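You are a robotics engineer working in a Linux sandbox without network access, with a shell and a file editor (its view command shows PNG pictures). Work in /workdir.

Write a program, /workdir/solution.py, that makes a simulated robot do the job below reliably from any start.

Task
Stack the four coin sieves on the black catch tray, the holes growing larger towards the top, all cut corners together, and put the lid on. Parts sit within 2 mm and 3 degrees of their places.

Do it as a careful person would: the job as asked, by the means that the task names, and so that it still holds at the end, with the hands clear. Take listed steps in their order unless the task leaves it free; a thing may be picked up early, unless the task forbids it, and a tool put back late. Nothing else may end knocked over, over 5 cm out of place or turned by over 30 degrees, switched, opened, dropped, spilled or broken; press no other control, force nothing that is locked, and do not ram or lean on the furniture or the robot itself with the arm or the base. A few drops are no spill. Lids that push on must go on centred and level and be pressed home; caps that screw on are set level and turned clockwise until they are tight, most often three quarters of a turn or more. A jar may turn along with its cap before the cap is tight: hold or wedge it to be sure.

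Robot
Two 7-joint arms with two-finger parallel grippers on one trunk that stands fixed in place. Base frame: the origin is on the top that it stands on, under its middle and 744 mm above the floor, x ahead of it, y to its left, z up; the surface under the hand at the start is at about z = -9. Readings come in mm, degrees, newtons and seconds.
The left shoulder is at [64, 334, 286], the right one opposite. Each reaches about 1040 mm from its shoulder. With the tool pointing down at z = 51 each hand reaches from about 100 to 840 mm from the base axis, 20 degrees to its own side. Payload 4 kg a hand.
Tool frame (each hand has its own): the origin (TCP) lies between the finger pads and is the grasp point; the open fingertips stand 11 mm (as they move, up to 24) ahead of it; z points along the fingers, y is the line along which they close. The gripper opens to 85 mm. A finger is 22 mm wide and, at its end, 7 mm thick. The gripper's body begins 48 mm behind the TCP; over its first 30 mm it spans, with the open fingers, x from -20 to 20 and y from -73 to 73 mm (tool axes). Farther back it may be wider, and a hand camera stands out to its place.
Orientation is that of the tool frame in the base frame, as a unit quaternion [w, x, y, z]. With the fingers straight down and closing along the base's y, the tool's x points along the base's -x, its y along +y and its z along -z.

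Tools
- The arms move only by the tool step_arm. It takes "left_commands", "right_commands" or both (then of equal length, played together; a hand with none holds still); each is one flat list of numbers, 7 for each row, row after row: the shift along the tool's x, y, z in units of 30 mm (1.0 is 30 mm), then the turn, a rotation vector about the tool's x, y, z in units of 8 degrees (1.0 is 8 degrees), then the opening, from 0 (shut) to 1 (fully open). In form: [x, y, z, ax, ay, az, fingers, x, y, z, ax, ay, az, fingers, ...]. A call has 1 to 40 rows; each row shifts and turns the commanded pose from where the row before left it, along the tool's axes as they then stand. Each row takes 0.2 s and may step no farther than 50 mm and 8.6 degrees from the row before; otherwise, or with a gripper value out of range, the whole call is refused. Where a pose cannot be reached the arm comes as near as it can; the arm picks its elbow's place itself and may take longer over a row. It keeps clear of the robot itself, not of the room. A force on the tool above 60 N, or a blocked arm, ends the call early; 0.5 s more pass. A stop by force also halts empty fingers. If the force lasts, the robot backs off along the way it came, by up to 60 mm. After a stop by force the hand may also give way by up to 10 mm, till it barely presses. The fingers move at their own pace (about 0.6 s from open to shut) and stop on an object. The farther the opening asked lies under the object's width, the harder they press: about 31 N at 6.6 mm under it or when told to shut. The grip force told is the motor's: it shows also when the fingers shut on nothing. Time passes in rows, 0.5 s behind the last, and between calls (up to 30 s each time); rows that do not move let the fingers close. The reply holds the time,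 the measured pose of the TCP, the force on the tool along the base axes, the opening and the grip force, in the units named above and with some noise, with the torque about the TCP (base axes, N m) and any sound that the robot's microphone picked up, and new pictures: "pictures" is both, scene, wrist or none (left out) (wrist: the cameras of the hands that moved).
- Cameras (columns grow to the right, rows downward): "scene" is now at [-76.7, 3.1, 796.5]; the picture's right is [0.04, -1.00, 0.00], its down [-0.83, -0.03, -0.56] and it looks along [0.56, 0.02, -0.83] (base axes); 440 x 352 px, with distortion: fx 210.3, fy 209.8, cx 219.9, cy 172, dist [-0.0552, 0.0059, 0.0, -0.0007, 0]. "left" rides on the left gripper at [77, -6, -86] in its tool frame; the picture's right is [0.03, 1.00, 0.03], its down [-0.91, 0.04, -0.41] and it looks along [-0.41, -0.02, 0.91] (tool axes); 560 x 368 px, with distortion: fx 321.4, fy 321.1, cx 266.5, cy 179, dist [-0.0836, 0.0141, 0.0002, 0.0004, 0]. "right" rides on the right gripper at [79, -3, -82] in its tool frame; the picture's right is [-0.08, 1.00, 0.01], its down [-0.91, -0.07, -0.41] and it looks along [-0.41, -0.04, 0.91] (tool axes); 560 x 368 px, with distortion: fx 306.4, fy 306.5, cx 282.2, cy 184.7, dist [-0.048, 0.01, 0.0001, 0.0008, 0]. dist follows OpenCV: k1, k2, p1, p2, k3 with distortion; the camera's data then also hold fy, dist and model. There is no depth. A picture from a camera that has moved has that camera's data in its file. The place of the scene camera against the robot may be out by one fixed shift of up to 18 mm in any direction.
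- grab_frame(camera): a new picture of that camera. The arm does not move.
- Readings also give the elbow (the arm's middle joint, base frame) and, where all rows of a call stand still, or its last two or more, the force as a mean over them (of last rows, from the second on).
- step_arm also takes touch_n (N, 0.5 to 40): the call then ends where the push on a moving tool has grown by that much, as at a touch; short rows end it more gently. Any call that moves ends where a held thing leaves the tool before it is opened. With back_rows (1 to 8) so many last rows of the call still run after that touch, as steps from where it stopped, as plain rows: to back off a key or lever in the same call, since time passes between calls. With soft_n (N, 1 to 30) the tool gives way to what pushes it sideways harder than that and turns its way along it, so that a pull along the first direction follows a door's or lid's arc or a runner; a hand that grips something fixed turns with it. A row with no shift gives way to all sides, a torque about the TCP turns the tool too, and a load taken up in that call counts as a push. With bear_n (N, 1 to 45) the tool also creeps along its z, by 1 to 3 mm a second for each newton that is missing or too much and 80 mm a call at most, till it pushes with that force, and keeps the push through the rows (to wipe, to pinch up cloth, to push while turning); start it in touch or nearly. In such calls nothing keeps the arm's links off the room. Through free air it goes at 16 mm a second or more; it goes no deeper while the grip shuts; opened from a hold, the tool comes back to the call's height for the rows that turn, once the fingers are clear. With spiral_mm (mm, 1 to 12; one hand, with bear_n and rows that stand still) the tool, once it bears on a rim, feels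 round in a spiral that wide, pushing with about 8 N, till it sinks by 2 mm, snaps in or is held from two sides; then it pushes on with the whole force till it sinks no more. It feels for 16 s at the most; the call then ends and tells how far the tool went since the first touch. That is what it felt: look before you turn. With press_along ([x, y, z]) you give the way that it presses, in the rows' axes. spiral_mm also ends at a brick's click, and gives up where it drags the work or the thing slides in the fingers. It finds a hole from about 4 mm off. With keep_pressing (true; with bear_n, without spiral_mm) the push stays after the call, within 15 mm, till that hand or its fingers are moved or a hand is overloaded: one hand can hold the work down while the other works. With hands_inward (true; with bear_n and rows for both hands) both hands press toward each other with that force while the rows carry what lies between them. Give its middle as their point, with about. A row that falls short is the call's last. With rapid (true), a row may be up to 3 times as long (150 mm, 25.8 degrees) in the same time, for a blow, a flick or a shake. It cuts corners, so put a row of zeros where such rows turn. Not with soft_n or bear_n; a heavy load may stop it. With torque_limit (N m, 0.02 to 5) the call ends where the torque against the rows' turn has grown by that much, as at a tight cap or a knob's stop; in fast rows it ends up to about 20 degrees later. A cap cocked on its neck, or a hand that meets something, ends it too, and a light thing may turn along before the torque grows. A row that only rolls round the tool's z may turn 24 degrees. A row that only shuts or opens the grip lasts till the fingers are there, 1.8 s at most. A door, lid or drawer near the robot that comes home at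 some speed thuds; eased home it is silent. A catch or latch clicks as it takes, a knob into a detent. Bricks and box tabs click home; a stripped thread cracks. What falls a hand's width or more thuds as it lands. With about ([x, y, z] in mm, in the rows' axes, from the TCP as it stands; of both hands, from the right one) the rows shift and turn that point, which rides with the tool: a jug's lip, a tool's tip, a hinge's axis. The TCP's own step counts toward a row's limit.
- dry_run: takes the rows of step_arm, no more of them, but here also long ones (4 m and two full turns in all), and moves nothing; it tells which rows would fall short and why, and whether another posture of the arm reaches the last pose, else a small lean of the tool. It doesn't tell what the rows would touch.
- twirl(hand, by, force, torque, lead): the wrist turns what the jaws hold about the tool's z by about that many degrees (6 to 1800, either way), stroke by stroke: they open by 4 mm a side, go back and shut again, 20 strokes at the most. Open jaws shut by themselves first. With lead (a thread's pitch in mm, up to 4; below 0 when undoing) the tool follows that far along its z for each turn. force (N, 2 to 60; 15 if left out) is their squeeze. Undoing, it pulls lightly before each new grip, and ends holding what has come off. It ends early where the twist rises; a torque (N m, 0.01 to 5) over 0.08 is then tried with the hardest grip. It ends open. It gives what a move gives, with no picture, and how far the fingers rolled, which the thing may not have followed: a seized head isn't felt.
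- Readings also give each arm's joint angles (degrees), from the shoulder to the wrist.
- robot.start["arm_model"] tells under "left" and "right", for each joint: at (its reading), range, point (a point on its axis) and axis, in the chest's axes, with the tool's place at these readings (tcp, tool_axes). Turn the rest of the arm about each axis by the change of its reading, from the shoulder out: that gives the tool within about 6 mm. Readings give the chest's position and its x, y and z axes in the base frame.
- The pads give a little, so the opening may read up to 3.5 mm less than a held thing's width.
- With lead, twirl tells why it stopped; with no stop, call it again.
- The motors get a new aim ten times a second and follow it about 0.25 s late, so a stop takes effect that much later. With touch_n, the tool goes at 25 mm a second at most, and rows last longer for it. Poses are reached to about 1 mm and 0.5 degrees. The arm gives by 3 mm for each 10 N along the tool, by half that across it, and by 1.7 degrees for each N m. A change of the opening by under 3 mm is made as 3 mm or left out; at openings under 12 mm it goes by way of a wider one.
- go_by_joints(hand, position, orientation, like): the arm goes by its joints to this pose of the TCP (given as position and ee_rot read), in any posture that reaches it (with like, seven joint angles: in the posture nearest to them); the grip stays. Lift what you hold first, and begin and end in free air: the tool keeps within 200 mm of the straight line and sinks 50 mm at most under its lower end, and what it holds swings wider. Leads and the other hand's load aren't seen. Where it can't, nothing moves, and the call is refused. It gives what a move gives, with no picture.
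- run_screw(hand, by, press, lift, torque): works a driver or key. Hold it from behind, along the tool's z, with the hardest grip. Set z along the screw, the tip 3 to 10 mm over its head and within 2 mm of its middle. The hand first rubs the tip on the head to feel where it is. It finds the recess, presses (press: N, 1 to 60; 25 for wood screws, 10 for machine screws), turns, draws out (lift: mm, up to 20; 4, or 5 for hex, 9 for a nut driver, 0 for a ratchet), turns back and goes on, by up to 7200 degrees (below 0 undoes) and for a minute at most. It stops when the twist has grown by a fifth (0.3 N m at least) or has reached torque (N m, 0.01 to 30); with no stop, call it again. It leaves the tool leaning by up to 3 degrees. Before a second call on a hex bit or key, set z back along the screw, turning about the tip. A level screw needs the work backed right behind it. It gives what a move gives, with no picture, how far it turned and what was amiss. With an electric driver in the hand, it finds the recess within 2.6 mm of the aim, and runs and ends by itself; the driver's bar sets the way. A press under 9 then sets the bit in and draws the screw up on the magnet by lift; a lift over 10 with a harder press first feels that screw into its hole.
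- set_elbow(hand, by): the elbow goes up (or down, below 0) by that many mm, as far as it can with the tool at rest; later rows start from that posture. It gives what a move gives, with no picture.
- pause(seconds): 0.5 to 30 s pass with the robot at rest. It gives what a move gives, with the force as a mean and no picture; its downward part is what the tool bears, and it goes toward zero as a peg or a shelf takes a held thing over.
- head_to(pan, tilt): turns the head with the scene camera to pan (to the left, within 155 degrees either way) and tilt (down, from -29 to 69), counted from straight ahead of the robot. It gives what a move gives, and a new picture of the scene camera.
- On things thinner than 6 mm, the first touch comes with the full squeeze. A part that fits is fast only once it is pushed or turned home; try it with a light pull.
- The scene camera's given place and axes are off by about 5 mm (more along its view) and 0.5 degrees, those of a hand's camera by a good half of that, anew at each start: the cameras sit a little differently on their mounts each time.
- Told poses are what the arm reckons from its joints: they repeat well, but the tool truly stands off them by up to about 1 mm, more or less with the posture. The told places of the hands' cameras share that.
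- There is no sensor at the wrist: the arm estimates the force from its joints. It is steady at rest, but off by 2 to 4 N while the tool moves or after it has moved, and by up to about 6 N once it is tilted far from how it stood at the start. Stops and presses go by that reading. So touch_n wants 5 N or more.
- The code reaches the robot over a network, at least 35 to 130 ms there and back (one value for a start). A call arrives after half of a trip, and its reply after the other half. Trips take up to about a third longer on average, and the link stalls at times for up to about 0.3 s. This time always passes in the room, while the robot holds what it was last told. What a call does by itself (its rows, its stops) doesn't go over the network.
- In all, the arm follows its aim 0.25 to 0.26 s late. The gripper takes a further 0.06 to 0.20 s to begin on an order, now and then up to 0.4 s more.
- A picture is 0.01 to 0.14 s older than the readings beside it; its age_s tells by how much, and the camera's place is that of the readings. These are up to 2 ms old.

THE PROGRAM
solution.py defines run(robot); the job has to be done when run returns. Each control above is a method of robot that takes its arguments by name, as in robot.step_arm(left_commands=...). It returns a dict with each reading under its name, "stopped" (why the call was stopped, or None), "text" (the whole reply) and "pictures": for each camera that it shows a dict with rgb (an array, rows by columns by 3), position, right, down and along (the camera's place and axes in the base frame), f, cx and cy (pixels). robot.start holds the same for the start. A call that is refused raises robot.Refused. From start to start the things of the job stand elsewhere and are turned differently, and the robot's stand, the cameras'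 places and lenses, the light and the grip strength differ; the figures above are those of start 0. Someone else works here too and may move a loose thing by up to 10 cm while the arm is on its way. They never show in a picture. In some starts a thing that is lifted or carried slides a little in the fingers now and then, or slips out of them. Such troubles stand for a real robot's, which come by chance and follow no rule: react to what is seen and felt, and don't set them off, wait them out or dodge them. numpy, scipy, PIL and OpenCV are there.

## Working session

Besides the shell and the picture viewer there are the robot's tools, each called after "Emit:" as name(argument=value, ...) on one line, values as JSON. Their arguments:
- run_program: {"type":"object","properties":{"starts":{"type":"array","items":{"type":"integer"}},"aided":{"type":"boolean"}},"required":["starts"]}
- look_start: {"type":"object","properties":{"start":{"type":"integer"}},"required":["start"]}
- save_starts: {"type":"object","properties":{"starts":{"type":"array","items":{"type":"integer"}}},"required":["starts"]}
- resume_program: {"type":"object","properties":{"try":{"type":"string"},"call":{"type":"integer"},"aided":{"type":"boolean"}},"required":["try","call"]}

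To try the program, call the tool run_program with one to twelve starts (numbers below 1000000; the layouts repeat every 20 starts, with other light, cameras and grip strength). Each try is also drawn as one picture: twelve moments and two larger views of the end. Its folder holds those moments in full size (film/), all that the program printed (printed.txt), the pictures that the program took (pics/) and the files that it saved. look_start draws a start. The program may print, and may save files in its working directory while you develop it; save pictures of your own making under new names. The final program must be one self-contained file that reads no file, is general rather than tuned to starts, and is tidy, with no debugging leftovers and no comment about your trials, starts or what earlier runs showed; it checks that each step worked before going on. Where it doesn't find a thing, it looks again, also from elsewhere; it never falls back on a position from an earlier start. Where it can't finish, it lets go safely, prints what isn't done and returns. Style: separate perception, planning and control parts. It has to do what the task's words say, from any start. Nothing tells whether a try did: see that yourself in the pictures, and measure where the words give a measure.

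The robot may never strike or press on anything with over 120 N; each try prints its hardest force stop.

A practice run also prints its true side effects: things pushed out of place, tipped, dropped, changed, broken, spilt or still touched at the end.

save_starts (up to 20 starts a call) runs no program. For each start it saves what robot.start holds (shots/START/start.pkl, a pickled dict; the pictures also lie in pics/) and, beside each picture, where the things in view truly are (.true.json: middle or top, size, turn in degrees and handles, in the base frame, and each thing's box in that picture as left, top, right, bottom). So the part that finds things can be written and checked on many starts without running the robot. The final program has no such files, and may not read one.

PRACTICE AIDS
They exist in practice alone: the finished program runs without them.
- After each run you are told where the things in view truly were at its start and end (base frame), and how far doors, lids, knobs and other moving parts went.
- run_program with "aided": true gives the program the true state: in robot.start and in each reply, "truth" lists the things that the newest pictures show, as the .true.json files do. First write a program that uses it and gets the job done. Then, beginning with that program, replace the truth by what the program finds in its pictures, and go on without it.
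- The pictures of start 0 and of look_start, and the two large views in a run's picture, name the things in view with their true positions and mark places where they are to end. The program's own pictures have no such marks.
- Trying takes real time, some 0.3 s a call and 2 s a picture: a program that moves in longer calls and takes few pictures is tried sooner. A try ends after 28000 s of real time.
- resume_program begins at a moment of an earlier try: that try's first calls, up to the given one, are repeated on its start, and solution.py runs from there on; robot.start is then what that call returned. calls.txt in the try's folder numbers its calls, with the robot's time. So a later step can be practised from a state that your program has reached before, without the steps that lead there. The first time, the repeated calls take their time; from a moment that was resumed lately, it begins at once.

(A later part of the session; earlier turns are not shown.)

View /workdir/tmp/all.png

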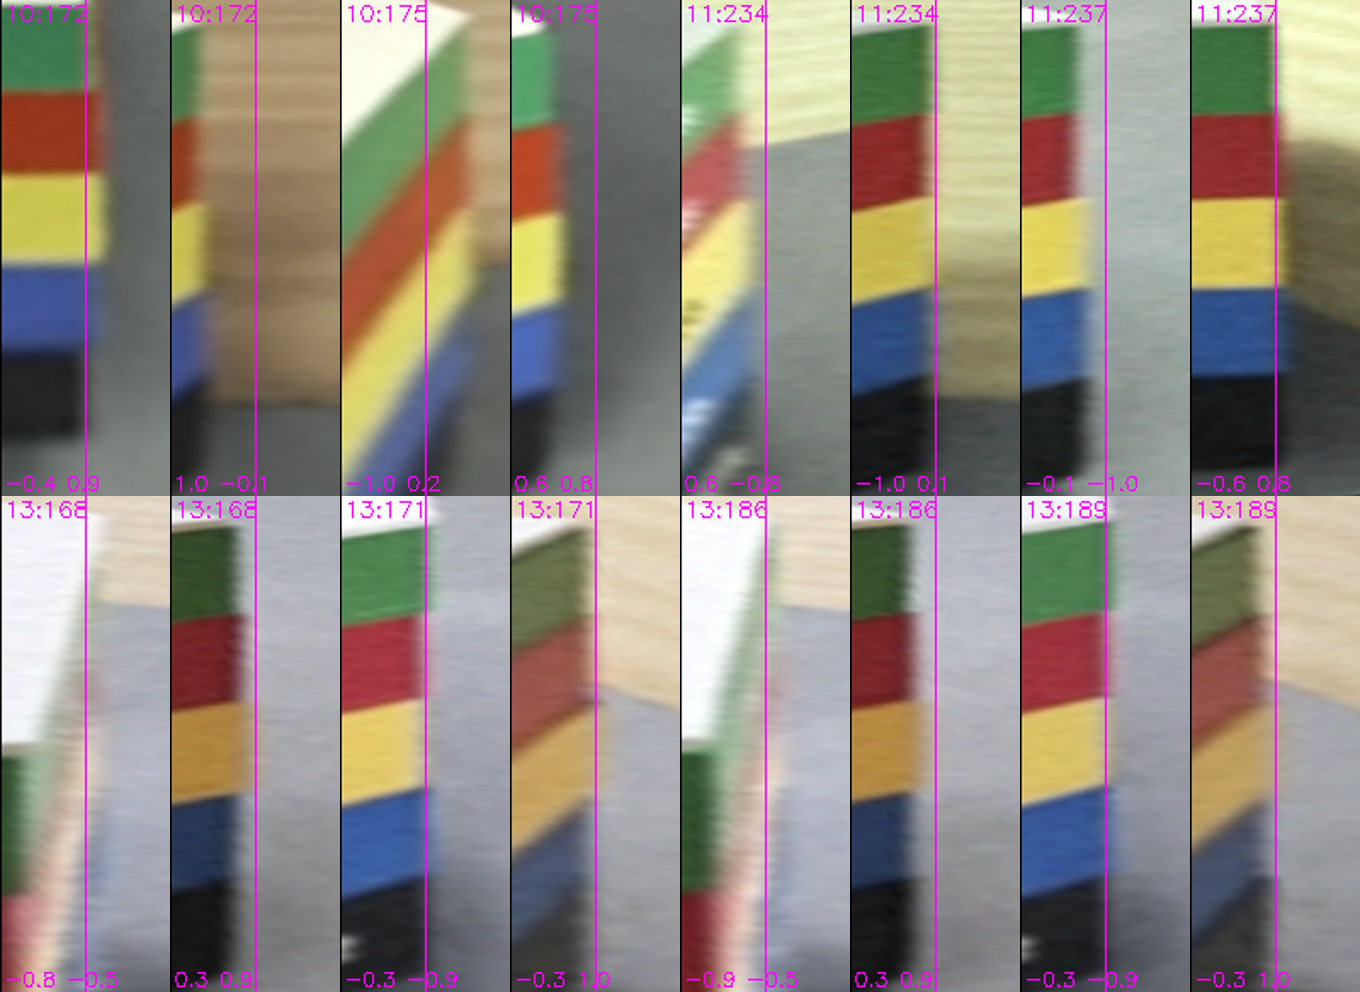

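```bash
cd /workdir && wc -l src/*.py && cat src/a_common.py src/b_see.py
```

```text
  150 src/a_common.py
  638 src/b_see.py
  261 src/c_plan.py
  492 src/d_arm.py
 1541 total
"""Stacks the coin sieves on the catch tray, smallest holes first, and puts the lid on.

Lengths are in mm and angles in degrees. A pose is a 4 x 4 matrix. A part's frame lies in the
middle of its rim (of the lid: its plate's top) with z up and the cut corner toward +x, -y.
"""
from dataclasses import dataclass
from functools import partial
from itertools import combinations, product

import cv2
import numpy as np
from scipy import ndimage
from scipy.spatial.transform import Rotation

# ======================================================================================
# Geometry
# ======================================================================================

HANDS = ("right", "left")
UP = np.array([0.0, 0.0, 1.0])
FINGERS_DOWN = np.diag([-1.0, 1.0, -1.0, 1.0])

# Proportions of a set 110 mm wide; the scale of the set at hand is measured.
HALF = 55.0             # half the width
CUT = 28.5              # what the cut corner takes off a side
WALL = 3.0              # wall thickness
HEIGHT = 32.3           # of the tray or a sieve, with its foot
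FOOT = 6.7              # how deep a foot sinks into the part below
PLATE = 3.2             # thickness of the lid's plate
FLOOR = (28.4, 30.1)    # depth of a sieve floor's two faces under the rim
HOLE_PITCH = 29.3
KNOB_TOP, KNOB_RADIUS = 23.6, 13.2
STANDING = {"tray": HEIGHT, "sieve": HEIGHT, "lid": PLATE + FOOT}
SIDE = {"tray": HEIGHT - FOOT, "sieve": HEIGHT - FOOT, "lid": PLATE}
FINGERTIP = 24.0        # ahead of the TCP, with the fingers nearly shut
FULL_OPENING = 85.0


def make_pose(rotation, position):
    pose = np.eye(4)
    pose[:3, :3], pose[:3, 3] = rotation, position
    return pose


def shift(x, y, z):
    return make_pose(np.eye(3), (x, y, z))


def turn(x, y, z):
    return make_pose(Rotation.from_rotvec((x, y, z), degrees=True).as_matrix(), 0.0)


def from_twist(twist):
    """The pose made of a shift and a rotation vector."""
    return shift(*twist[:3]) @ turn(*twist[3:])


def to_twist(pose):
    return np.r_[pose[:3, 3], Rotation.from_matrix(pose[:3, :3]).as_rotvec(degrees=True)]


def inverse(pose):
    return make_pose(pose[:3, :3].T, -pose[:3, :3].T @ pose[:3, 3])


def transform(pose, points):
    return points @ pose[:3, :3].T + pose[:3, 3]


def unit(vectors):
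    return vectors / np.maximum(np.linalg.norm(vectors, axis=-1, keepdims=True), 1e-12)


def wrap(angle):
    return (angle + 180.0) % 360.0 - 180.0


def bearing(vector):
    return np.degrees(np.arctan2(vector[1], vector[0]))


def angle_between(a, b):
    return np.degrees(np.arccos(np.clip(unit(a) @ unit(b), -1.0, 1.0)))


def tilt_of(pose):
    return angle_between(pose[:3, 2], UP)


def level_pose(x, y, z, yaw):
    c, s = np.cos(np.radians(yaw)), np.sin(np.radians(yaw))
    return np.array([[c, -s, 0, x], [s, c, 0, y], [0, 0, 1, z], [0, 0, 0, 1]])


def levelled(pose):
    return level_pose(*pose[:3, 3], bearing(pose[:2, 0] + pose[1::-1, 1] * (1, -1)))


def distance(a, b):
    """How far apart two poses are, seen from above."""
    return np.linalg.norm((a - b)[:2, 3])


def corners(inset=0.0):
    """The five corners of the outline, anticlockwise."""
    half = HALF - inset
    short = HALF - CUT - inset * np.tan(np.pi / 8)
    return np.array([[half, -short], [half, half], [-half, half], [-half, -half], [short, -half]])


def outline(spacing, inset=0.0, z=0.0, spare=4.0):
    """Points along the outline that keep `spare` off its corners, their outward normals
    and the numbers of their sides."""
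    points, normals, sides = [], [], []
    ends = corners(inset)
    for side, (a, b) in enumerate(zip(ends, np.roll(ends, -1, axis=0))):
        length, along = np.linalg.norm(b - a), unit(b - a)
        for way in np.linspace(spare, length - spare, int(length / spacing) + 1):
            points.append([*(a + along * way), z])
            normals.append([along[1], -along[0], 0.0])
            sides.append(side)
    return np.array(points), np.array(normals), np.array(sides)


def body_corners(kind, scale):
    return np.array([(x, y, z) for x, y in corners() for z in (0.0, -SIDE[kind])]) * scale


def beyond_outline(points):
    """How far points of a part's frame lie outside its outline; negative inside."""
    x, y = points[..., 0], points[..., 1]
    return np.maximum(np.maximum(abs(x), abs(y)) - HALF, (x - y - 2 * HALF + CUT) / np.sqrt(2))


def tool_pose(reading, hand):
    w, x, y, z = reading[hand + "_ee_rot"]
    return make_pose(Rotation.from_quat([x, y, z, w]).as_matrix(), reading[hand + "_position"])


@dataclass(eq=False)
class Part:
    kind: str                   # "tray", "sieve" or "lid"
    pose: np.ndarray = None
    tint: np.ndarray = None     # lightness and two chroma values
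    hole: float = 0.0           # diameter of a sieve's holes, at scale 1

    def __str__(self):
        return f"sieve with {self.hole:.0f} mm holes" if self.kind == "sieve" else self.kind



# ======================================================================================
# Perception
# ======================================================================================

EDGE_WEIGHTS = np.float32([1.0, 2.5, 2.5])     # cameras blur chroma more than luma
HOLE_CENTRES = HOLE_PITCH * np.array([(x, y, 0) for x in (-1, 0, 1) for y in (-1, 0, 1)
                                      if (x, y) != (1, -1)])
INSIDE_RIM = np.vstack([outline(6.0, inset)[0] for inset in (2, 5, 8, 11)])
QUARTER_TURNS = [turn(0, 0, yaw) for yaw in (0, 90, 180, 270)]
PAD_EDGES = np.array([[(-10.8, 42.5, -14.0), (-10.6, 42.5, 7.0)],      # of an open finger
                      [(-7.0, 42.5, 10.6), (8.0, 42.5, 10.3)],
                      [(10.5, 44.0, 8.0), (10.9, 44.0, -22.0)]])
FINGER_BODIES = [(11, [(0, 0), (7, 0), (7, -38), (0, -38)]),           # half width, profile
                 (8, [(7, -7), (12, -9), (17, -42), (7, -42)]),
                 (12, [(0, -40), (31, -44), (50, -64), (0, -64)])]

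# How far a fit may stray from its start: shifts and turns in the part's frame.
ANYHOW = (10.0, 10.0, 15.0, 8.0, 8.0, 8.0)
ABOUT_LEVEL = (10.0, 10.0, 2.0, 0.6, 0.6, 8.0)
LYING_AS_BEFORE = (10.0, 10.0, 1.0, 0.3, 0.3, 8.0)
IN_THE_FINGERS = (5.0, 5.0, 8.0, 3.0, 3.0, 5.0)


def sample(image, pixels):
    grid = np.asarray(pixels, np.float32).reshape(-1, pixels.shape[-2], 2)
    values = cv2.remap(image, grid, None, cv2.INTER_LINEAR, borderMode=cv2.BORDER_REPLICATE)
    return values.reshape(pixels.shape[:-1] + image.shape[2:])


def circle(count):
    angles = np.arange(count) * 2 * np.pi / count
    return np.c_[np.cos(angles), np.sin(angles), np.zeros(count)]


def normals_to(directions):
    return unit(directions[..., ::-1] * (1, -1))


def edges_of(part, spacing):
    """A part's edges: points, their outward normals, their sides (-1 for a hole) and the
    normals of the two faces that meet there."""
    rim, out, sides = outline(spacing)
    yield rim, out, sides, UP, -UP if part.kind == "lid" else out
    if part.kind != "lid":
        slant = unit(6.0 * out - 3.5 * UP)
        yield rim - 0.4 * out - SIDE[part.kind] * UP, out, sides, out, slant
        yield rim * 0.93 - (HEIGHT - 0.8) * UP, out, sides, slant, -UP
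    if part.kind == "sieve":
        ring = circle(int(70 / spacing))
        for centre, (depth, face) in product(HOLE_CENTRES, zip(FLOOR, (UP, -UP))):
            yield centre + ring * part.hole / 2 - depth * UP, -ring, [-1] * len(ring), face, -ring


class Shape:
    """The points by which a part is told in a picture."""

    def __init__(self, part, scale, spacing=5.0):
        self.kind, self.scale = part.kind, scale
        self.hue = np.float32(unit(part.tint * (0, 1, 1))) if part.kind == "sieve" else None
        edges = list(edges_of(part, spacing))
        self.proportions, out, self.first, self.second = (
            np.vstack([np.broadcast_to(edge[i], edge[0].shape) for edge in edges])
            for i in (0, 1, 3, 4))
        self.sides = np.concatenate([edge[2] for edge in edges])
        self.points = self.proportions * scale
        self.along = np.cross(UP, out)
        self.outward = unit(self.first + self.second + 0.01 * out)
        # A rim has creases just inside its edge. A wall seen at a grazing angle mirrors
        # the ground, which blurs its lower edge.
        self.outermost = (self.sides >= 0) & (part.kind != "lid")
        self.trust = np.where(self.outermost & (self.points[:, 2] < 0), 0.3, 1.0)

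    def silhouette(self, eye):
        """Which of the points part the thing from its background, seen from the eye."""
        rays = eye / self.scale - self.proportions
        shown = ((rays * self.first).sum(-1) > 0) != ((rays * self.second).sum(-1) > 0)
        at_rim = self.proportions - rays * self.proportions[:, 2:] / np.maximum(rays[..., 2:], 1e-6)
        past_walls = (rays[..., 2] < 0) | (beyond_outline(at_rim) < -WALL - 1.5)
        return shown & ((self.sides >= 0) | past_walls)

    def change_at_edge(self, own, colours):
        """The way that colours change outward over an edge: a sieve's hue fades, the tray's
        black lightens, and the lid's own colour turns into any other."""
        if self.kind == "sieve":
            return -self.hue
        return unit((colours - own * (self.kind == "lid")) * EDGE_WEIGHTS)


class View:
    """A picture of a hand's camera."""

    def __init__(self, reading, hand):
        picture = reading["pictures"][hand]
        axes = np.column_stack([picture[key] for key in ("right", "down", "along")])
        self.camera = make_pose(Rotation.from_matrix(axes).as_matrix(), picture["position"])
        self.tool = tool_pose(reading, hand)
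        self.focal = np.array([picture["f"], picture.get("fy", picture["f"])])
        self.centre = np.array([picture["cx"], picture["cy"]])
        self.distortion = picture.get("dist", np.zeros(5))
        colours = cv2.cvtColor(np.asarray(picture["rgb"], np.uint8), cv2.COLOR_RGB2YCrCb)
        self.colours = cv2.GaussianBlur(colours - np.float32([0, 128, 128]), (0, 0), 0.7)
        self.slopes = [cv2.Sobel(self.colours * EDGE_WEIGHTS / 8, -1, *order)
                       for order in ((1, 0), (0, 1))]
        self.grain = np.median(np.linalg.norm(self.slopes[0], axis=2))
        self.clear = np.zeros(colours.shape[:2], np.float32)
        self.clear[3:-3, 3:-3] = 1.0

    @property
    def eye(self):
        return self.camera[:3, 3]

    def project(self, points):
        points = transform(inverse(self.camera), points)
        depth = np.maximum(points[..., 2], 1.0)
        x, y = np.clip(points[..., 0] / depth, -3, 3), np.clip(points[..., 1] / depth, -3, 3)
        k1, k2, p1, p2, k3 = self.distortion
        r2 = np.minimum(x * x + y * y, 2.0)
        radial = 1 + r2 * (k1 + r2 * (k2 + r2 * k3))
        bent = np.stack([x * radial + 2 * p1 * x * y + p2 * (r2 + 2 * x * x),
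                         y * radial + 2 * p2 * x * y + p1 * (r2 + 2 * y * y)], axis=-1)
        return bent * self.focal + self.centre

    def shows(self, pixels):
        return sample(self.clear, pixels) > 0.99

    def hide(self, points):
        """Marks the picture as covered by the convex body that has these corners."""
        hull = cv2.convexHull(np.int32(self.project(points)))
        cv2.fillConvexPoly(self.clear, hull, 0.0)
        cv2.polylines(self.clear, [hull], True, 0.0, 7)

    def hide_fingers(self, width):
        tip = np.array([0.0, width / 2, np.sqrt(57.0 ** 2 - (width / 2 - 5.0) ** 2) - 33.0])
        for (half, profile), side in product(FINGER_BODIES, (1, -1)):
            body = np.array([(x, y, z) for x in (-half, half) for y, z in profile])
            self.hide(transform(self.tool, (tip + body) * (1, side, 1)))

    def colour_of(self, pose, scale):
        """The colour of the part at this pose."""
        pixels = self.project(transform(pose, INSIDE_RIM * scale))
        colours = sample(self.colours, pixels)[self.shows(pixels)]
        return np.median(colours, axis=0) if len(colours) else np.zeros(3)

    def edge_strength(self, pixels, normals, toward):
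        """How sharply the colour changes in a given way along the normals, not across them."""
        by_x, by_y = ((sample(slope, pixels) * toward).sum(-1) for slope in self.slopes)
        x, y = normals[..., 0], normals[..., 1]
        return by_x * x + by_y * y - 0.5 * abs(by_x * y - by_y * x)

    def find_edges(self, pixels, normals, reach, toward, outermost):
        """The distance along each normal to a clear edge, and its strength (0 for none).
        Of several it takes the innermost, or where asked the outermost."""
        steps = np.arange(-np.ceil(2 * reach) - 1, np.ceil(2 * reach) + 2) / 2
        line = pixels[:, None] + steps[:, None] * normals[:, None]
        strength = self.edge_strength(line, normals[:, None], toward(sample(self.colours, line)))
        before, middle, after = strength[:, :-2], strength[:, 1:-1], strength[:, 2:]
        peaks = middle * ((middle >= before) & (middle > after) & self.shows(line)[:, 1:-1])
        clear = peaks > np.maximum(0.4 * peaks.max(axis=1, keepdims=True), 1.0 + self.grain)
        order = np.arange(1, clear.shape[1] + 1)
        chosen = (clear * np.where(outermost[:, None], order, order[::-1])).argmax(axis=1)
        at = np.arange(len(pixels)), chosen
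        curve = np.minimum(before[at] - 2 * middle[at] + after[at], -1e-6)
        offsets = steps[1:-1][chosen] + 0.25 * (before[at] - after[at]) / curve
        return offsets * clear[at], peaks[at] * clear[at]


class Camera:
    """A hand's camera. Its told place is off by some millimetres; the dark pads of the
    open fingers, which it always has in view, tell by how much."""

    def __init__(self, reading, hand):
        self.hand, self.offsets = hand, []
        self.mount = None
        self.focal = self.view(reading).focal[0]

    def view(self, reading):
        view, width = View(reading, self.hand), reading[self.hand + "_gripper_width"]
        if width > FULL_OPENING - 1.0:
            self.offsets.append(self.offset_from_pads(view))
        if self.offsets:
            view.camera = view.camera @ shift(*np.median(self.offsets, axis=0))
        self.mount = inverse(view.tool) @ view.camera
        view.hide_fingers(width)
        return view

    @staticmethod
    def offset_from_pads(view):
        ends = transform(view.tool, np.vstack([PAD_EDGES, PAD_EDGES[:, ::-1] * (1, -1, 1)]))
        points = np.linspace(ends[:, 0], ends[:, 1], 10).reshape(-1, 3)
        normals = np.tile(normals_to(view.project(ends[:, 1]) - view.project(ends[:, 0])), (10, 1))
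        brightness = np.log(view.colours[..., 0] + 20.0)
        grid = np.array(list(product(range(-7, 8), repeat=3))) * (1, 1, 2)
        best = np.zeros(3)
        for step in (1.5, 0.5, 0.15):
            offsets = best + step * grid
            pixels = view.project(points - (offsets @ view.camera[:3, :3].T)[:, None])
            outside, inside = (sample(brightness, pixels + side * (1 + 2.5 * step) * normals)
< truncated lines 355-515 >
...oles of a sieve at this pose, or 0 if none show."""
    radii = np.arange(5.0, 14.5, 0.1)
    spokes = np.tile(circle(24), (len(HOLE_CENTRES), 1))
    centres = np.repeat(HOLE_CENTRES, 24, axis=0)
    eye = transform(inverse(pose), view.eye) / shape.scale
    centres[:, 2] = np.where(((eye - centres) * spokes).sum(1) > 0, -FLOOR[0], -FLOOR[1])
    rays = centres[:, None] + radii[:, None] * spokes[:, None]
    pixels = view.project(transform(pose, rays * shape.scale))
    pixels = pixels[view.shows(pixels).all(axis=1)]
    if len(pixels) < 48:
        return 0.0
    strength = view.edge_strength(pixels, unit(pixels[:, -1:] - pixels[:, :1]), shape.hue)
    best = ndimage.gaussian_filter1d(strength.mean(axis=0), 3.0).argmax()
    return 2 * radii[best] if np.median(strength[:, best]) > 1.5 else 0.0


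def tint(colours):
    """Colours in terms that hardly change with the light."""
    luma = colours[..., :1] + 20.0
    return np.concatenate([0.3 * np.log(luma / 100.0), colours[..., 1:] / luma], axis=-1)


def search(view, part, scale, starts, leeway=ANYHOW, turns=QUARTER_TURNS):
    """The best sighting of a part within sliding distance of the starts, turned by any of
    the turns."""
    coarse, fine = (Shape(part, scale, spacing) for spacing in (12.0, 5.0))
    top = TopView(view, np.mean([start[2, 3] for start in starts]), coarse.hue)
    poses = best_distinct(*top.match(coarse, starts), 3) or starts[:1]
    return best_of(fit_shape(view, fine, pose @ way, leeway) for pose, way in product(poses, turns))


def lying_poses(places, heights):
    """Level poses that, with the quarter turns, face every way."""
    return [level_pose(*place, height, yaw)
            for place, height, yaw in product(places, heights, range(0, 90, 6))]


def kind_of(shade):
    return "sieve" if np.linalg.norm(shade[1:]) > 0.11 else "tray" if shade[0] < 0 else "lid"


def find_outlines(view, scale, grounds):
    """Rough poses and tints of the parts that lie anywhere in view at about these heights."""
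    top = TopView(view, np.mean(grounds) + HEIGHT / 2)
    matches = [top.match(Shape(Part(kind), scale, 12.0),
                         lying_poses(top.places, np.add(grounds, STANDING[kind] * scale)))
               for kind in ("tray", "lid")]
    scores, poses = map(np.concatenate, zip(*matches))
    return [(pose, tint(view.colour_of(pose, scale)))
            for pose in best_distinct(scores, poses, 8, apart=80.0, turned=120.0, least=0.15)]


def spot_parts(view):
    """The parts in an overview picture, each with its sighting, all taken to be at scale 1.
    They lie about level with the robot's foot."""
    for pose, shade in find_outlines(view, 1.0, (-10.0, 10.0)):
        kind = kind_of(shade)
        part = Part(kind, pose, shade, 0.7 * HOLE_PITCH if kind == "sieve" else 0.0)
        heights = STANDING[kind] + np.arange(-24, 36, 12)
        sighting = search(view, part, 1.0, lying_poses([pose[:2, 3]], heights))
        if kind == "sieve":
            part.hole = measure_holes(view, Shape(part, 1.0), sighting.pose)
            sighting = fit_shape(view, Shape(part, 1.0), sighting.pose)
        if sighting.matched > 0.7 and sighting.sides >= 4 and (part.hole or kind != "sieve"):
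            part.pose, part.tint = sighting.pose, tint(view.colour_of(sighting.pose, 1.0))
            yield part, sighting


def find_straight_edge(views, point):
    """The clearest long straight edge on the surface near a point, as its normal and its
    offset from the point along that normal; None if there is none."""
    normals, offsets = circle(360)[:180], np.arange(-90.0, 91.0, 3.0)
    along = np.cross(UP, normals)[:, None, None] * np.linspace(-280, 280, 57)[:, None]
    lines = point + normals[:, None, None] * offsets[:, None, None] + along
    contrast, count = 0.0, 20.0
    for view in views:
        pixels = view.project(lines)
        shown = view.shows(pixels)
        shown = shown[:, 2:] & shown[:, :-2]
        colours = sample(view.colours, pixels) * EDGE_WEIGHTS
        change = colours[:, 2:] - colours[:, :-2]
        change /= np.linalg.norm(change, axis=-1, keepdims=True) + 15.0
        contrast += (change * shown[..., None]).sum(axis=2)
        count += shown.sum(axis=2)
    contrast = np.linalg.norm(contrast, axis=-1) / count
    i, j = np.unravel_index(contrast.argmax(), contrast.shape)
    return (normals[i], offsets[j + 1]) if contrast[i, j] > 0.2 else None


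def upright_edges(view, part, pose, scale):
    """For the left and the right corner of a stacked part, seen aslant: the level direction
    across the line of sight, and how far that way the corner is from where the pose has it."""
    points = transform(pose, np.c_[corners(), np.zeros(5)] * scale)
    angles = [wrap(bearing(point - view.eye) - bearing(pose[:3, 3] - view.eye)) for point in points]
    for corner, side in ((points[np.argmin(angles)], -1), (points[np.argmax(angles)], 1)):
        out = side * unit(np.cross(UP, corner - view.eye))
        edge = corner - np.linspace(0.2, 0.8, 12)[:, None] * SIDE[part.kind] * scale * UP
        steps = np.arange(-7.0, 7.0, 0.1)
        pixels = view.project(edge[:, None] + steps[:, None] * out)
        pixels = pixels[view.shows(pixels).all(axis=1)]
        if len(pixels) < 4:
            yield out, np.nan
        else:
            colours = sample(view.colours, pixels).mean(axis=0)
            change = ndimage.gaussian_filter1d(colours, 4.0, axis=0, order=1, mode="nearest")
            yield out, steps[np.linalg.norm(change, axis=1).argmax()]


def likely_places(view, part, height):
    """The middles of the patches in view that have the part's colour and about its size."""
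    ticks = np.arange(-450.0, 450.0, 5.0)
    x, y = np.meshgrid(view.eye[0] + ticks, view.eye[1] + ticks)
    points = np.dstack([x, y, np.full_like(x, height)])
    pixels = view.project(points)
    tints = tint(sample(view.colours, pixels))
    if part.kind == "sieve":
        alike = np.linalg.norm((tints - part.tint)[..., 1:], axis=-1) / np.hypot(*part.tint[1:])
    else:
        alike = np.linalg.norm(tints - part.tint, axis=-1) / 0.12
    alike = np.exp(-(2 * alike) ** 2) * view.shows(pixels)
    patches = ndimage.uniform_filter(alike, 21) - 0.8 * ndimage.uniform_filter(alike, 37)
    for _ in range(3):
        best = np.unravel_index(patches.argmax(), patches.shape)
        if patches[best] > 0.05:
            yield points[best]
        patches[np.linalg.norm(points - points[best], axis=-1) < 90.0] = 0.0


def leaning_poses(eye, through, heights):
    """Poses on a line of sight that, with the quarter turns, lean and face every way."""
    leans = [np.eye(4)] + [turn(*tilt * axis) for tilt in (10, 20, 30, 41, 53, 65)
                           for axis in circle(round(32 * np.sin(np.radians(tilt))))]
    places = [eye + (through - eye) * (height - eye[2]) / (through - eye)[2] for height in heights]
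    facings = [turn(0, 0, yaw) for yaw in np.arange(0, 90, 7.5)]
    return [shift(*place) @ lean @ facing for place, lean, facing in product(places, leans, facings)]


class Scene:
    """What the pictures have shown of the parts."""

    def __init__(self):
        self.parts = []
        self.scale = 1.0
        self.ground = 0.0       # height of what the parts lie on
        self.area = None        # two opposite corners of where they were found
        self.sightings = {}     # the one that each part's pose comes from
        self.rays = []          # (part, eye, way from there to the part if it had scale 1)

    def known_by(self, shade):
        """The part that has this tint."""
        return min((part for part in self.parts if part.kind == kind_of(shade)),
                   key=lambda part: angle_between(part.tint[1:], shade[1:]))

    def note(self, part, sighting):
        part.pose = levelled(sighting.pose) if tilt_of(sighting.pose) < 1.5 else sighting.pose
        self.sightings[part] = sighting

    def add_ray(self, part, sighting, scale):
        if part.kind == "sieve" and sighting.in_view > 0.8:
            self.rays.append((part, sighting.eye, (sighting.pose[:3, 3] - sighting.eye) / scale))

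    def add_overview(self, view):
        for spotted, sighting in list(spot_parts(view)):
            view.hide(transform(spotted.pose, body_corners(spotted.kind, 1.05)))
            part = next((known for known in self.parts if known.kind == spotted.kind and (
                known.kind != "sieve" or angle_between(known.tint[1:], spotted.tint[1:]) < 25.0)),
                spotted)
            if part is spotted:
                self.parts.append(part)
            if part is spotted or sighting.merit > self.sightings[part].merit:
                part.tint, part.hole = spotted.tint, spotted.hole
                self.note(part, sighting)
            self.add_ray(part, sighting, 1.0)

    def measure_set(self):
        """Takes the scale from sieves seen from two places, and from it all distances."""
        scales, weights = [self.scale], [1.0]
        for (part, eye, ray), (other, other_eye, other_ray) in combinations(self.rays, 2):
            base, change = other_eye - eye, ray - other_ray
            scale = base @ change / max(change @ change, 1.0)
            if part is other and abs(scale - 1) < 0.15 and np.linalg.norm(base - scale * change) < 6:
                scales.append(scale)
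                weights.append(change @ change)
        scale = np.median(np.repeat(scales, np.int32(np.ceil(np.divide(weights, 1000.0)))))
        for part, sighting in self.sightings.items():
            ray = part.pose[:3, 3] - sighting.eye
            part.pose = shift(*ray * (scale / self.scale - 1)) @ part.pose
        self.scale = scale
        rims = [part.pose[2, 3] for part in self.parts if part.kind == "sieve"]
        self.ground = np.percentile(rims, 70) - HEIGHT * scale
        places = np.array([part.pose[:2, 3] for part in self.parts])
        self.area = np.array([places.min(axis=0), places.max(axis=0)])

    def resting_height(self, part):
        return self.ground + STANDING[part.kind] * self.scale

    def guesses(self, view, part):
        """Ever wider sets of poses: as the part was, lying elsewhere, leaning on something."""
        rest = self.resting_height(part)
        if part.kind == "tray":
            yield lying_poses([part.pose[:2, 3]], [rest])
        else:
            yield [part.pose @ level_pose(0, 0, z, yaw) for z in (0, -7, 7) for yaw in (0, -5, 5)]
        for pose, shade in find_outlines(view, self.scale, [self.ground]):
            if self.known_by(shade) is part:
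                yield lying_poses([pose[:2, 3]], [rest])
        highest = min(max(other.pose[2, 3] for other in self.parts) + HALF, view.eye[2] - 100.0)
        heights = np.arange(rest, highest, 0.05 * max(view.eye[2] - highest, 150.0))
        if part.kind != "tray" and len(heights):
            for place in likely_places(view, part, heights.mean()):
                yield leaning_poses(view.eye, place, heights)

    def could_rest(self, part, pose):
        """Whether the part at this pose lies on the ground, or on or against another part."""
        points = transform(pose, body_corners(part.kind, self.scale))
        over_ground = points[:, 2].min() - self.ground
        propped = any(distance(pose, other.pose) < 3 * HALF and other.pose[2, 3] > points[:, 2].min() - 45.0
                      for other in self.parts if other is not part)
        return over_ground > -15.0 and (propped or over_ground < 25.0 and tilt_of(pose) < 12.0)

    def locate(self, view, part):
        """Looks for a part in a picture and notes where it is. Returns the sighting, or None."""
        sure, least = (0.7, 0.55) if part.kind == "tray" else (0.85, 0.7)
        leeway = ABOUT_LEVEL if part.kind == "tray" else ANYHOW
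        best = None
        for starts in self.guesses(view, part):
            sighting = search(view, part, self.scale, starts, leeway)
            shade = tint(view.colour_of(sighting.pose, self.scale))
            if (sighting.matched > least and sighting.sides >= 3 and self.known_by(shade) is part
                    and self.could_rest(part, sighting.pose)):
                best = best_of([best or sighting, sighting])
                self.note(part, best)
                if sighting.matched > sure:
                    part.tint = shade
                    break
        return best

    def follow(self, view, part):
        """The pose of a part that may be partly hidden, if it is still about where it was."""
        shape = Shape(part, self.scale)
        sighting = fit_shape(view, shape, part.pose, LYING_AS_BEFORE)
        return sighting.pose if sighting.matched > (0.5 if part.kind == "tray" else 0.65) else None

    def find_held(self, view, part, expected):
        """The pose of a held part, which may have slid or swung in the fingers; or None."""
        sighting = fit_shape(view, Shape(part, self.scale), expected, IN_THE_FINGERS)
        if sighting.matched < 0.85:
            in_hand = inverse(view.tool) @ expected
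            starts = [view.tool @ turn(sag, swing, twist) @ shift(0, 0, slide) @ in_hand
                      for sag, swing, twist, slide
                      in product((-5, 0, 5), range(-21, 22, 7), (-4, 0, 4), range(-4, 17, 4))]
            sighting = best_of([sighting, search(view, part, self.scale, starts, IN_THE_FINGERS,
                                                 turns=[np.eye(4)])])
        return sighting.pose if sighting.matched > 0.65 else None

    def lean_of(self, stack, views):
        """How far the top of a stack stands off its bottom, the play of all seats added up.
        A third unknown takes up the amount by which one part looks fatter than another."""
        rows, sums = [np.diag([0.1, 0.1, 1.0])], [0.0, 0.0, 0.0]
        for view in views:
            edges = [upright_edges(view, part, part.pose, self.scale) for part in stack]
            for corner in zip(*edges):
                ways, offsets = zip(*corner)
                steps = np.clip(np.diff(offsets), -1.0, 1.0)
                if np.isfinite(steps).all():
                    rows.append([*ways[0][:2], 1.0])
                    sums.append(steps.sum())
        return np.linalg.lstsq(np.vstack(rows), sums, rcond=None)[0] * (1, 1, 0)

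    def mat_edge_by(self, part, views):
        """The edge of the mat near a part: the way onto the mat, and how far the part's
        middle is on it (infinitely far if no edge is near)."""
        for view, other in product(views, self.parts):
            view.hide(transform(other.pose, body_corners(other.kind, 1.05 * self.scale)))
        edge = find_straight_edge(views, np.r_[part.pose[:2, 3], self.ground])
        if edge is None:
            return None, np.inf
        normal, offset = edge
        side = np.sign((self.area.mean(axis=0) - part.pose[:2, 3]) @ normal[:2] - offset)
        return side * normal, -side * offset
```

```bash
cd /workdir && cat src/c_plan.py
```

```text
# ======================================================================================
# Planning
# ======================================================================================

WALL_OPENING, KNOB_OPENING = 24.0, 50.0
APPROACH = 40.0         # a grasp is approached and left along the part's axis, this far
HOVER = 40.0            # height over its place from which a held part is lowered
MAST_RADIUS = 95.0      # kept free around the robot's own axis

# Kinds of look: mm per pixel, and the cost of each slant from straight above.
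CLOSE = 0.72, {0: 0.0, 8: 0.16, 20: 1.0}
WIDE = 1.2, {0: 0.0, 8: 0.03, 20: 0.16}
ASLANT = 0.72, {48: 0.0, 40: 0.2, 33: 0.6}

WORK_AREA = [(x, y, 0.0) for y, ahead in ((0, 1), (-230, -1), (230, 1))
             for x in (270, 510, 750)[::ahead]]


def split_orientation(pose):
    """A tool orientation as its heading and its lean from straight down (a rotation vector)."""
    lean = unit(np.cross(-UP, pose[:3, 2])) * angle_between(-UP, pose[:3, 2])
    return bearing((turn(*-lean) @ pose)[:3, 0]), lean


def join_orientation(heading, lean):
    return turn(*lean) @ turn(0, 0, heading + 180.0) @ FINGERS_DOWN


class Reach:
    """What an arm can do with its elbow up."""

    def __init__(self, start, hand):
        model = start["arm_model"][hand]
        joints = np.array(model["point"]) @ np.array(start["chest axes"]) + start["chest position"]
        self.shoulder = joints[1]
        self.upper = np.linalg.norm(joints[3] - joints[1])
        self.fore = np.linalg.norm(joints[5] - joints[3])
        self.tool = np.linalg.norm(np.subtract(model["tcp"], model["point"][5]))
        outward = 35.0 * np.sign(self.shoulder[1])
        self.parking = (level_pose(*self.shoulder, outward) @ shift(490, 0, -40)
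                        @ join_orientation(0, (0, 0, 0)))
        self.parking_joints = [float(outward * model["axis"][0][2]), 25.0, 0.0, 85.0, 0.0, 70.0, 0.0]

    def to_wrist(self, pose):
        return pose[:3, 3] - self.tool * pose[:3, 2] - self.shoulder

    def heading(self, pose):
        """The tool's heading, unwrapped so that the last joint's stops lie at its ends."""
        outward = bearing(self.to_wrist(pose))
        return outward + wrap(split_orientation(pose)[0] - outward)

    def strain(self, pose):
        """0 for an easy pose, growing toward the joints' limits, infinite beyond them."""
        wrist = self.to_wrist(pose)
        span = np.linalg.norm(wrist)
        slack = self.upper + self.fore - span
        if slack < 12.0 or np.hypot(*wrist[:2]) < 290.0:
            return np.inf
        dip = np.arccos((span ** 2 + self.fore ** 2 - self.upper ** 2) / (2 * span * self.fore))
        elbow_axis = unit(np.cross(UP, wrist))
        forearm = Rotation.from_rotvec(elbow_axis * dip).apply(unit(wrist))
        elbow_ahead = (wrist - self.fore * forearm) @ np.cross(elbow_axis, UP)
        bend = angle_between(forearm, pose[:3, 2])
        bend_axis = np.cross(forearm, pose[:3, 2])
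        margins = np.array([(slack - 12.0) / 50.0, (elbow_ahead - 40.0) / 100.0,
                            (bend - 12.0) / 20.0, (112.0 - bend) / 15.0,
                            (158.0 - angle_between(bend_axis, -pose[:3, 1])) / 35.0,
                            (165.0 - abs(self.heading(pose) - bearing(wrist))) / 35.0,
                            (70.0 - angle_between(bend_axis, elbow_axis)) / 30.0])
        return np.inf if margins.min() < 0 else np.sum(np.clip(1 - margins, 0, 1) ** 2)

    def sweep(self, start, goal, stride=35.0, swing=7.0):
        """Poses from start to goal that swing round the shoulder and turn the way that the
        last joint allows."""
        def state(pose):
            out = pose[:2, 3] - self.shoulder[:2]
            return np.r_[bearing(out), np.hypot(*out), pose[2, 3],
                         self.heading(pose), split_orientation(pose)[1]]

        first, last = state(start), state(goal)
        change = last - first
        change[0] = np.radians(change[0]) * max(first[1], last[1])
        count = int(max(np.linalg.norm(change[:3]) / stride, np.linalg.norm(change[3:]) / swing))
        return [level_pose(*self.shoulder[:2], z, round_) @ level_pose(out, 0, 0, -round_)
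                @ join_orientation(heading, lean)
                for round_, out, z, heading, *lean in np.linspace(first, last, count + 2)]


def hand_points(opening):
    """Points on the hull of the fingers, the gripper and its camera, in the tool frame."""
    layers = [(-11, 11, opening / 2 + 8, FINGERTIP), (-14, 14, opening / 2 + 16, -5),
              (-20, 20, opening / 2 + 38, -25), (-20, 20, 73, -48),
              (-45, 45, 73, -78), (40, 105, 48, -66)]
    return np.array([(x, y, z) for back, front, half, z in layers
                     for x in np.linspace(back, front, 3) for y in np.linspace(-half, half, 5)])


def underside(kind, scale):
    """Points under a part, in its own frame."""
    rings = [outline(20.0, inset, -STANDING[kind], 0.0)[0] for inset in (0.0, 30.0)]
    return np.vstack(rings) * scale


def gaps(points, part, scale):
    """How far points lie beside a part, and how far above it."""
    local = transform(inverse(part.pose), points)
    top = KNOB_TOP * scale if part.kind == "lid" else 0.0
    return beyond_outline(local / scale) * scale, local[:, 2] - top


def seat_on(below, kind, scale):
    return below @ shift(0, 0, SIDE[kind] * scale)


@dataclass
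class Grasp:
    tool: np.ndarray    # the tool's pose in the part's frame
    opening: float      # of the fingers on the way in and out
    width: float        # of what they close on
    cost: float


def grasps_of(kind, scale):
    """Grasps on the lid's knob, or across a wall of the others. Leaning ones reach farther."""
    for lean in (0.0, 10.0, -8.0, 20.0, 30.0):
        tool = FINGERS_DOWN @ turn(0, lean, 0)
        corner = 11.0 * abs(np.sin(np.radians(lean)))
        if kind == "lid":
            cap = (KNOB_TOP - 3.0) * scale
            past_cap = (cap - 6.0 - corner) / np.cos(np.radians(lean))
            for heading in range(0, 360, 15):
                pose = level_pose(0, 0, cap, heading) @ tool @ shift(0, 0, past_cap - FINGERTIP)
                yield Grasp(pose, KNOB_OPENING, 2 * KNOB_RADIUS * scale, abs(lean) / 15)
        else:
            for wall, facing in product((0, 90, 180, 270), (90, -90)):
                tip = level_pose((HALF - WALL / 2) * scale, 0, corner - 19.0 * scale, facing)
                pose = turn(0, 0, wall) @ tip @ tool @ shift(0, 0, -FINGERTIP)
                yield Grasp(pose, WALL_OPENING, WALL * scale, abs(lean) / 15)


def cheapest_first(options):
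    """The options, given each after its cost, that are possible at all."""
    ranked = sorted(options, key=lambda option: option[0])
    return [option[1:] for option in ranked if np.isfinite(option[0])]


class Planner:
    """Chooses views, grasps, places and routes. Moves nothing."""

    def __init__(self, scene, reaches):
        self.scene, self.reaches = scene, reaches

    def clearance(self, points, ignored=()):
        """The least distance of the points from the parts and from the robot's mast."""
        from_mast = np.hypot(points[:, 0], points[:, 1]).min() - MAST_RADIUS
        return min([from_mast] + [np.maximum(*gaps(points, part, self.scene.scale)).min()
                                  for part in self.scene.parts if part not in ignored])

    def lies_on(self, part, other):
        """Whether a part lies on another or leans against it."""
        scale = self.scene.scale
        beside = gaps(transform(part.pose, underside(part.kind, scale)), other, scale)[0]
        return part.pose[2, 3] > self.scene.resting_height(part) + 4.0 and beside.min() < 5.0

    def route(self, hand, start, goal, hull, margin, held=None):
        """Poses from start to goal that rise wherever the hull comes near something."""
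        poses = self.reaches[hand].sweep(start, goal)
        floors = []
        for pose in poses:
            points = transform(pose, hull)
            headroom = points[:, 2].min() - self.scene.ground
            for part in self.scene.parts:
                if part is not held:
                    beside, above = gaps(points, part, self.scene.scale)
                    headroom = above[beside < 30.0].min(initial=headroom)
            floors.append(pose[2, 3] + margin - headroom)
        floors = ndimage.maximum_filter1d(floors, 3, mode="nearest")
        return [shift(0, 0, max(floor - pose[2, 3], 0.0)) @ pose
                for floor, pose in zip(floors, poses)] + [goal]

    def views(self, hand, camera, now, target, look, unlike):
        """Costs and tool poses from which the hand's camera sees the target, best at
        right angles to the poses `unlike`."""
        reach, hull = self.reaches[hand], hand_points(FULL_OPENING)
        detail, slant_costs = look
        slants = sorted({side * slant for slant in slant_costs for side in (1, -1)})
        sight = unit(camera.mount[:3, :3] @ [0.0, -0.11, 1.0])
        upright = -np.degrees(np.arctan2(sight[0], sight[2]))
        for heading, slant, farther in product(range(0, 360, 20), slants, (1.0, 1.3)):
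            aim = camera.mount[:3, 3] + sight * camera.focal * detail * farther
            pose = (level_pose(*target, heading) @ FINGERS_DOWN @ turn(0, upright + slant, 0)
                    @ shift(*-aim))
            cost = reach.strain(pose)
            if np.isfinite(cost) and self.clearance(transform(pose, hull)) > 20.0:
                cost += slant_costs[abs(slant)] + 4 * (farther - 1)
                cost += abs(reach.heading(pose) - reach.heading(now)) / 300
                cost += sum((pose[:3, 1] @ other[:3, 1]) ** 2 for other in unlike)
                yield cost, pose

    def grasps(self, hand, part, goal=None):
        """Costs and grasps by which the hand can take up a part and bring it to the goal."""
        for grasp in grasps_of(part.kind, self.scene.scale):
            places = [part.pose] if goal is None else [part.pose, goal]
            poses = [place @ shift(0, 0, z) @ grasp.tool for place in places for z in (0, APPROACH)]
            hulls = np.vstack([transform(pose, hand_points(grasp.opening)) for pose in poses])
            room = min(self.clearance(hulls, [part]), hulls[:, 2].min() - self.scene.ground)
            if room > 2.0:
                if goal is not None:
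                    poses.append(goal @ shift(*-1.4 * grasp.tool[:2, 3], HOVER) @ grasp.tool)
                strain = max(map(self.reaches[hand].strain, poses))
                free = self.clearance(hulls[:len(hulls) // len(places)], [part])
                yield grasp.cost + strain + 2 * max(0.0, 1 - free / 25.0), grasp

    def lookouts(self, hand, view, in_hand, below, seat):
        """Costs and tool poses near the seat from which the camera sees the part below past
        the held one. The view tells what the held part and the fingers leave free."""
        shape = Shape(below, self.scene.scale)
        for x, y, z in product(range(-120, 121, 20), range(-120, 121, 20), (0, 30)):
            pose = seat @ shift(x, y, HOVER + z) @ inverse(in_hand)
            as_seen = view.tool @ inverse(pose) @ below.pose
            shown = (shape.silhouette(transform(inverse(as_seen), view.eye))
                     & view.shows(view.project(transform(as_seen, shape.points))))
            edges = shape.along[:, :2] * (shown * shape.trust)[:, None]
            weakest = np.linalg.eigvalsh(edges.T @ edges)[0]
            if weakest > 5.0:
                cost = 25.0 / weakest + np.hypot(x, y) / 250 + z / 100
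                yield cost + self.reaches[hand].strain(pose), pose

    def free_places(self, hand, part, now, in_hand):
        """Costs and poses at which the held part can be put down among the others."""
        scene, reach = self.scene, self.reaches[hand]
        hull = np.vstack([underside(part.kind, scene.scale),
                          transform(inverse(in_hand), hand_points(KNOB_OPENING))])
        xs, ys = (np.arange(low - 30, high + 31, 40.0) for low, high in scene.area.T)
        for x, y, yaw in product(xs, ys, range(0, 360, 45)):
            pose = level_pose(x, y, scene.resting_height(part), yaw)
            room = self.clearance(transform(pose, hull), [part])
            if room > 12.0:
                tool = pose @ inverse(in_hand)
                cost = reach.strain(tool) + reach.strain(shift(0, 0, HOVER) @ tool) + 40.0 / room
                cost += np.linalg.norm(scene.area.mean(axis=0) - (x, y)) / 400
                cost += distance(tool, now) / 800 + abs(reach.heading(tool) - reach.heading(now)) / 400
                yield cost, pose

    def steady_place(self, tray, inward, margin):
        """Where to put a tray whose middle is only `margin` onto the mat: a little farther on,
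        or just off it. None if it is clear of the mat, or if there is no room."""
        scene = self.scene
        hull = underside(tray.kind, scene.scale)
        overlap = margin + (hull @ tray.pose[:3, :3].T @ inward).max()
        if overlap < 0.0:
            return None
        way = np.clip(min(max(38.0 - margin, 15.0), -overlap - 8.0, key=abs), -45.0, 45.0)
        lying = shift(0, 0, scene.resting_height(tray) - tray.pose[2, 3]) @ levelled(tray.pose)
        for share, aside in product((1.0, 0.8, 0.6), (0, 15, -15)):
            goal = shift(*share * way * inward + aside * np.cross(UP, inward)) @ lying
            if self.clearance(transform(goal, hull), [tray]) > 6.0:
                return goal
        return None
```

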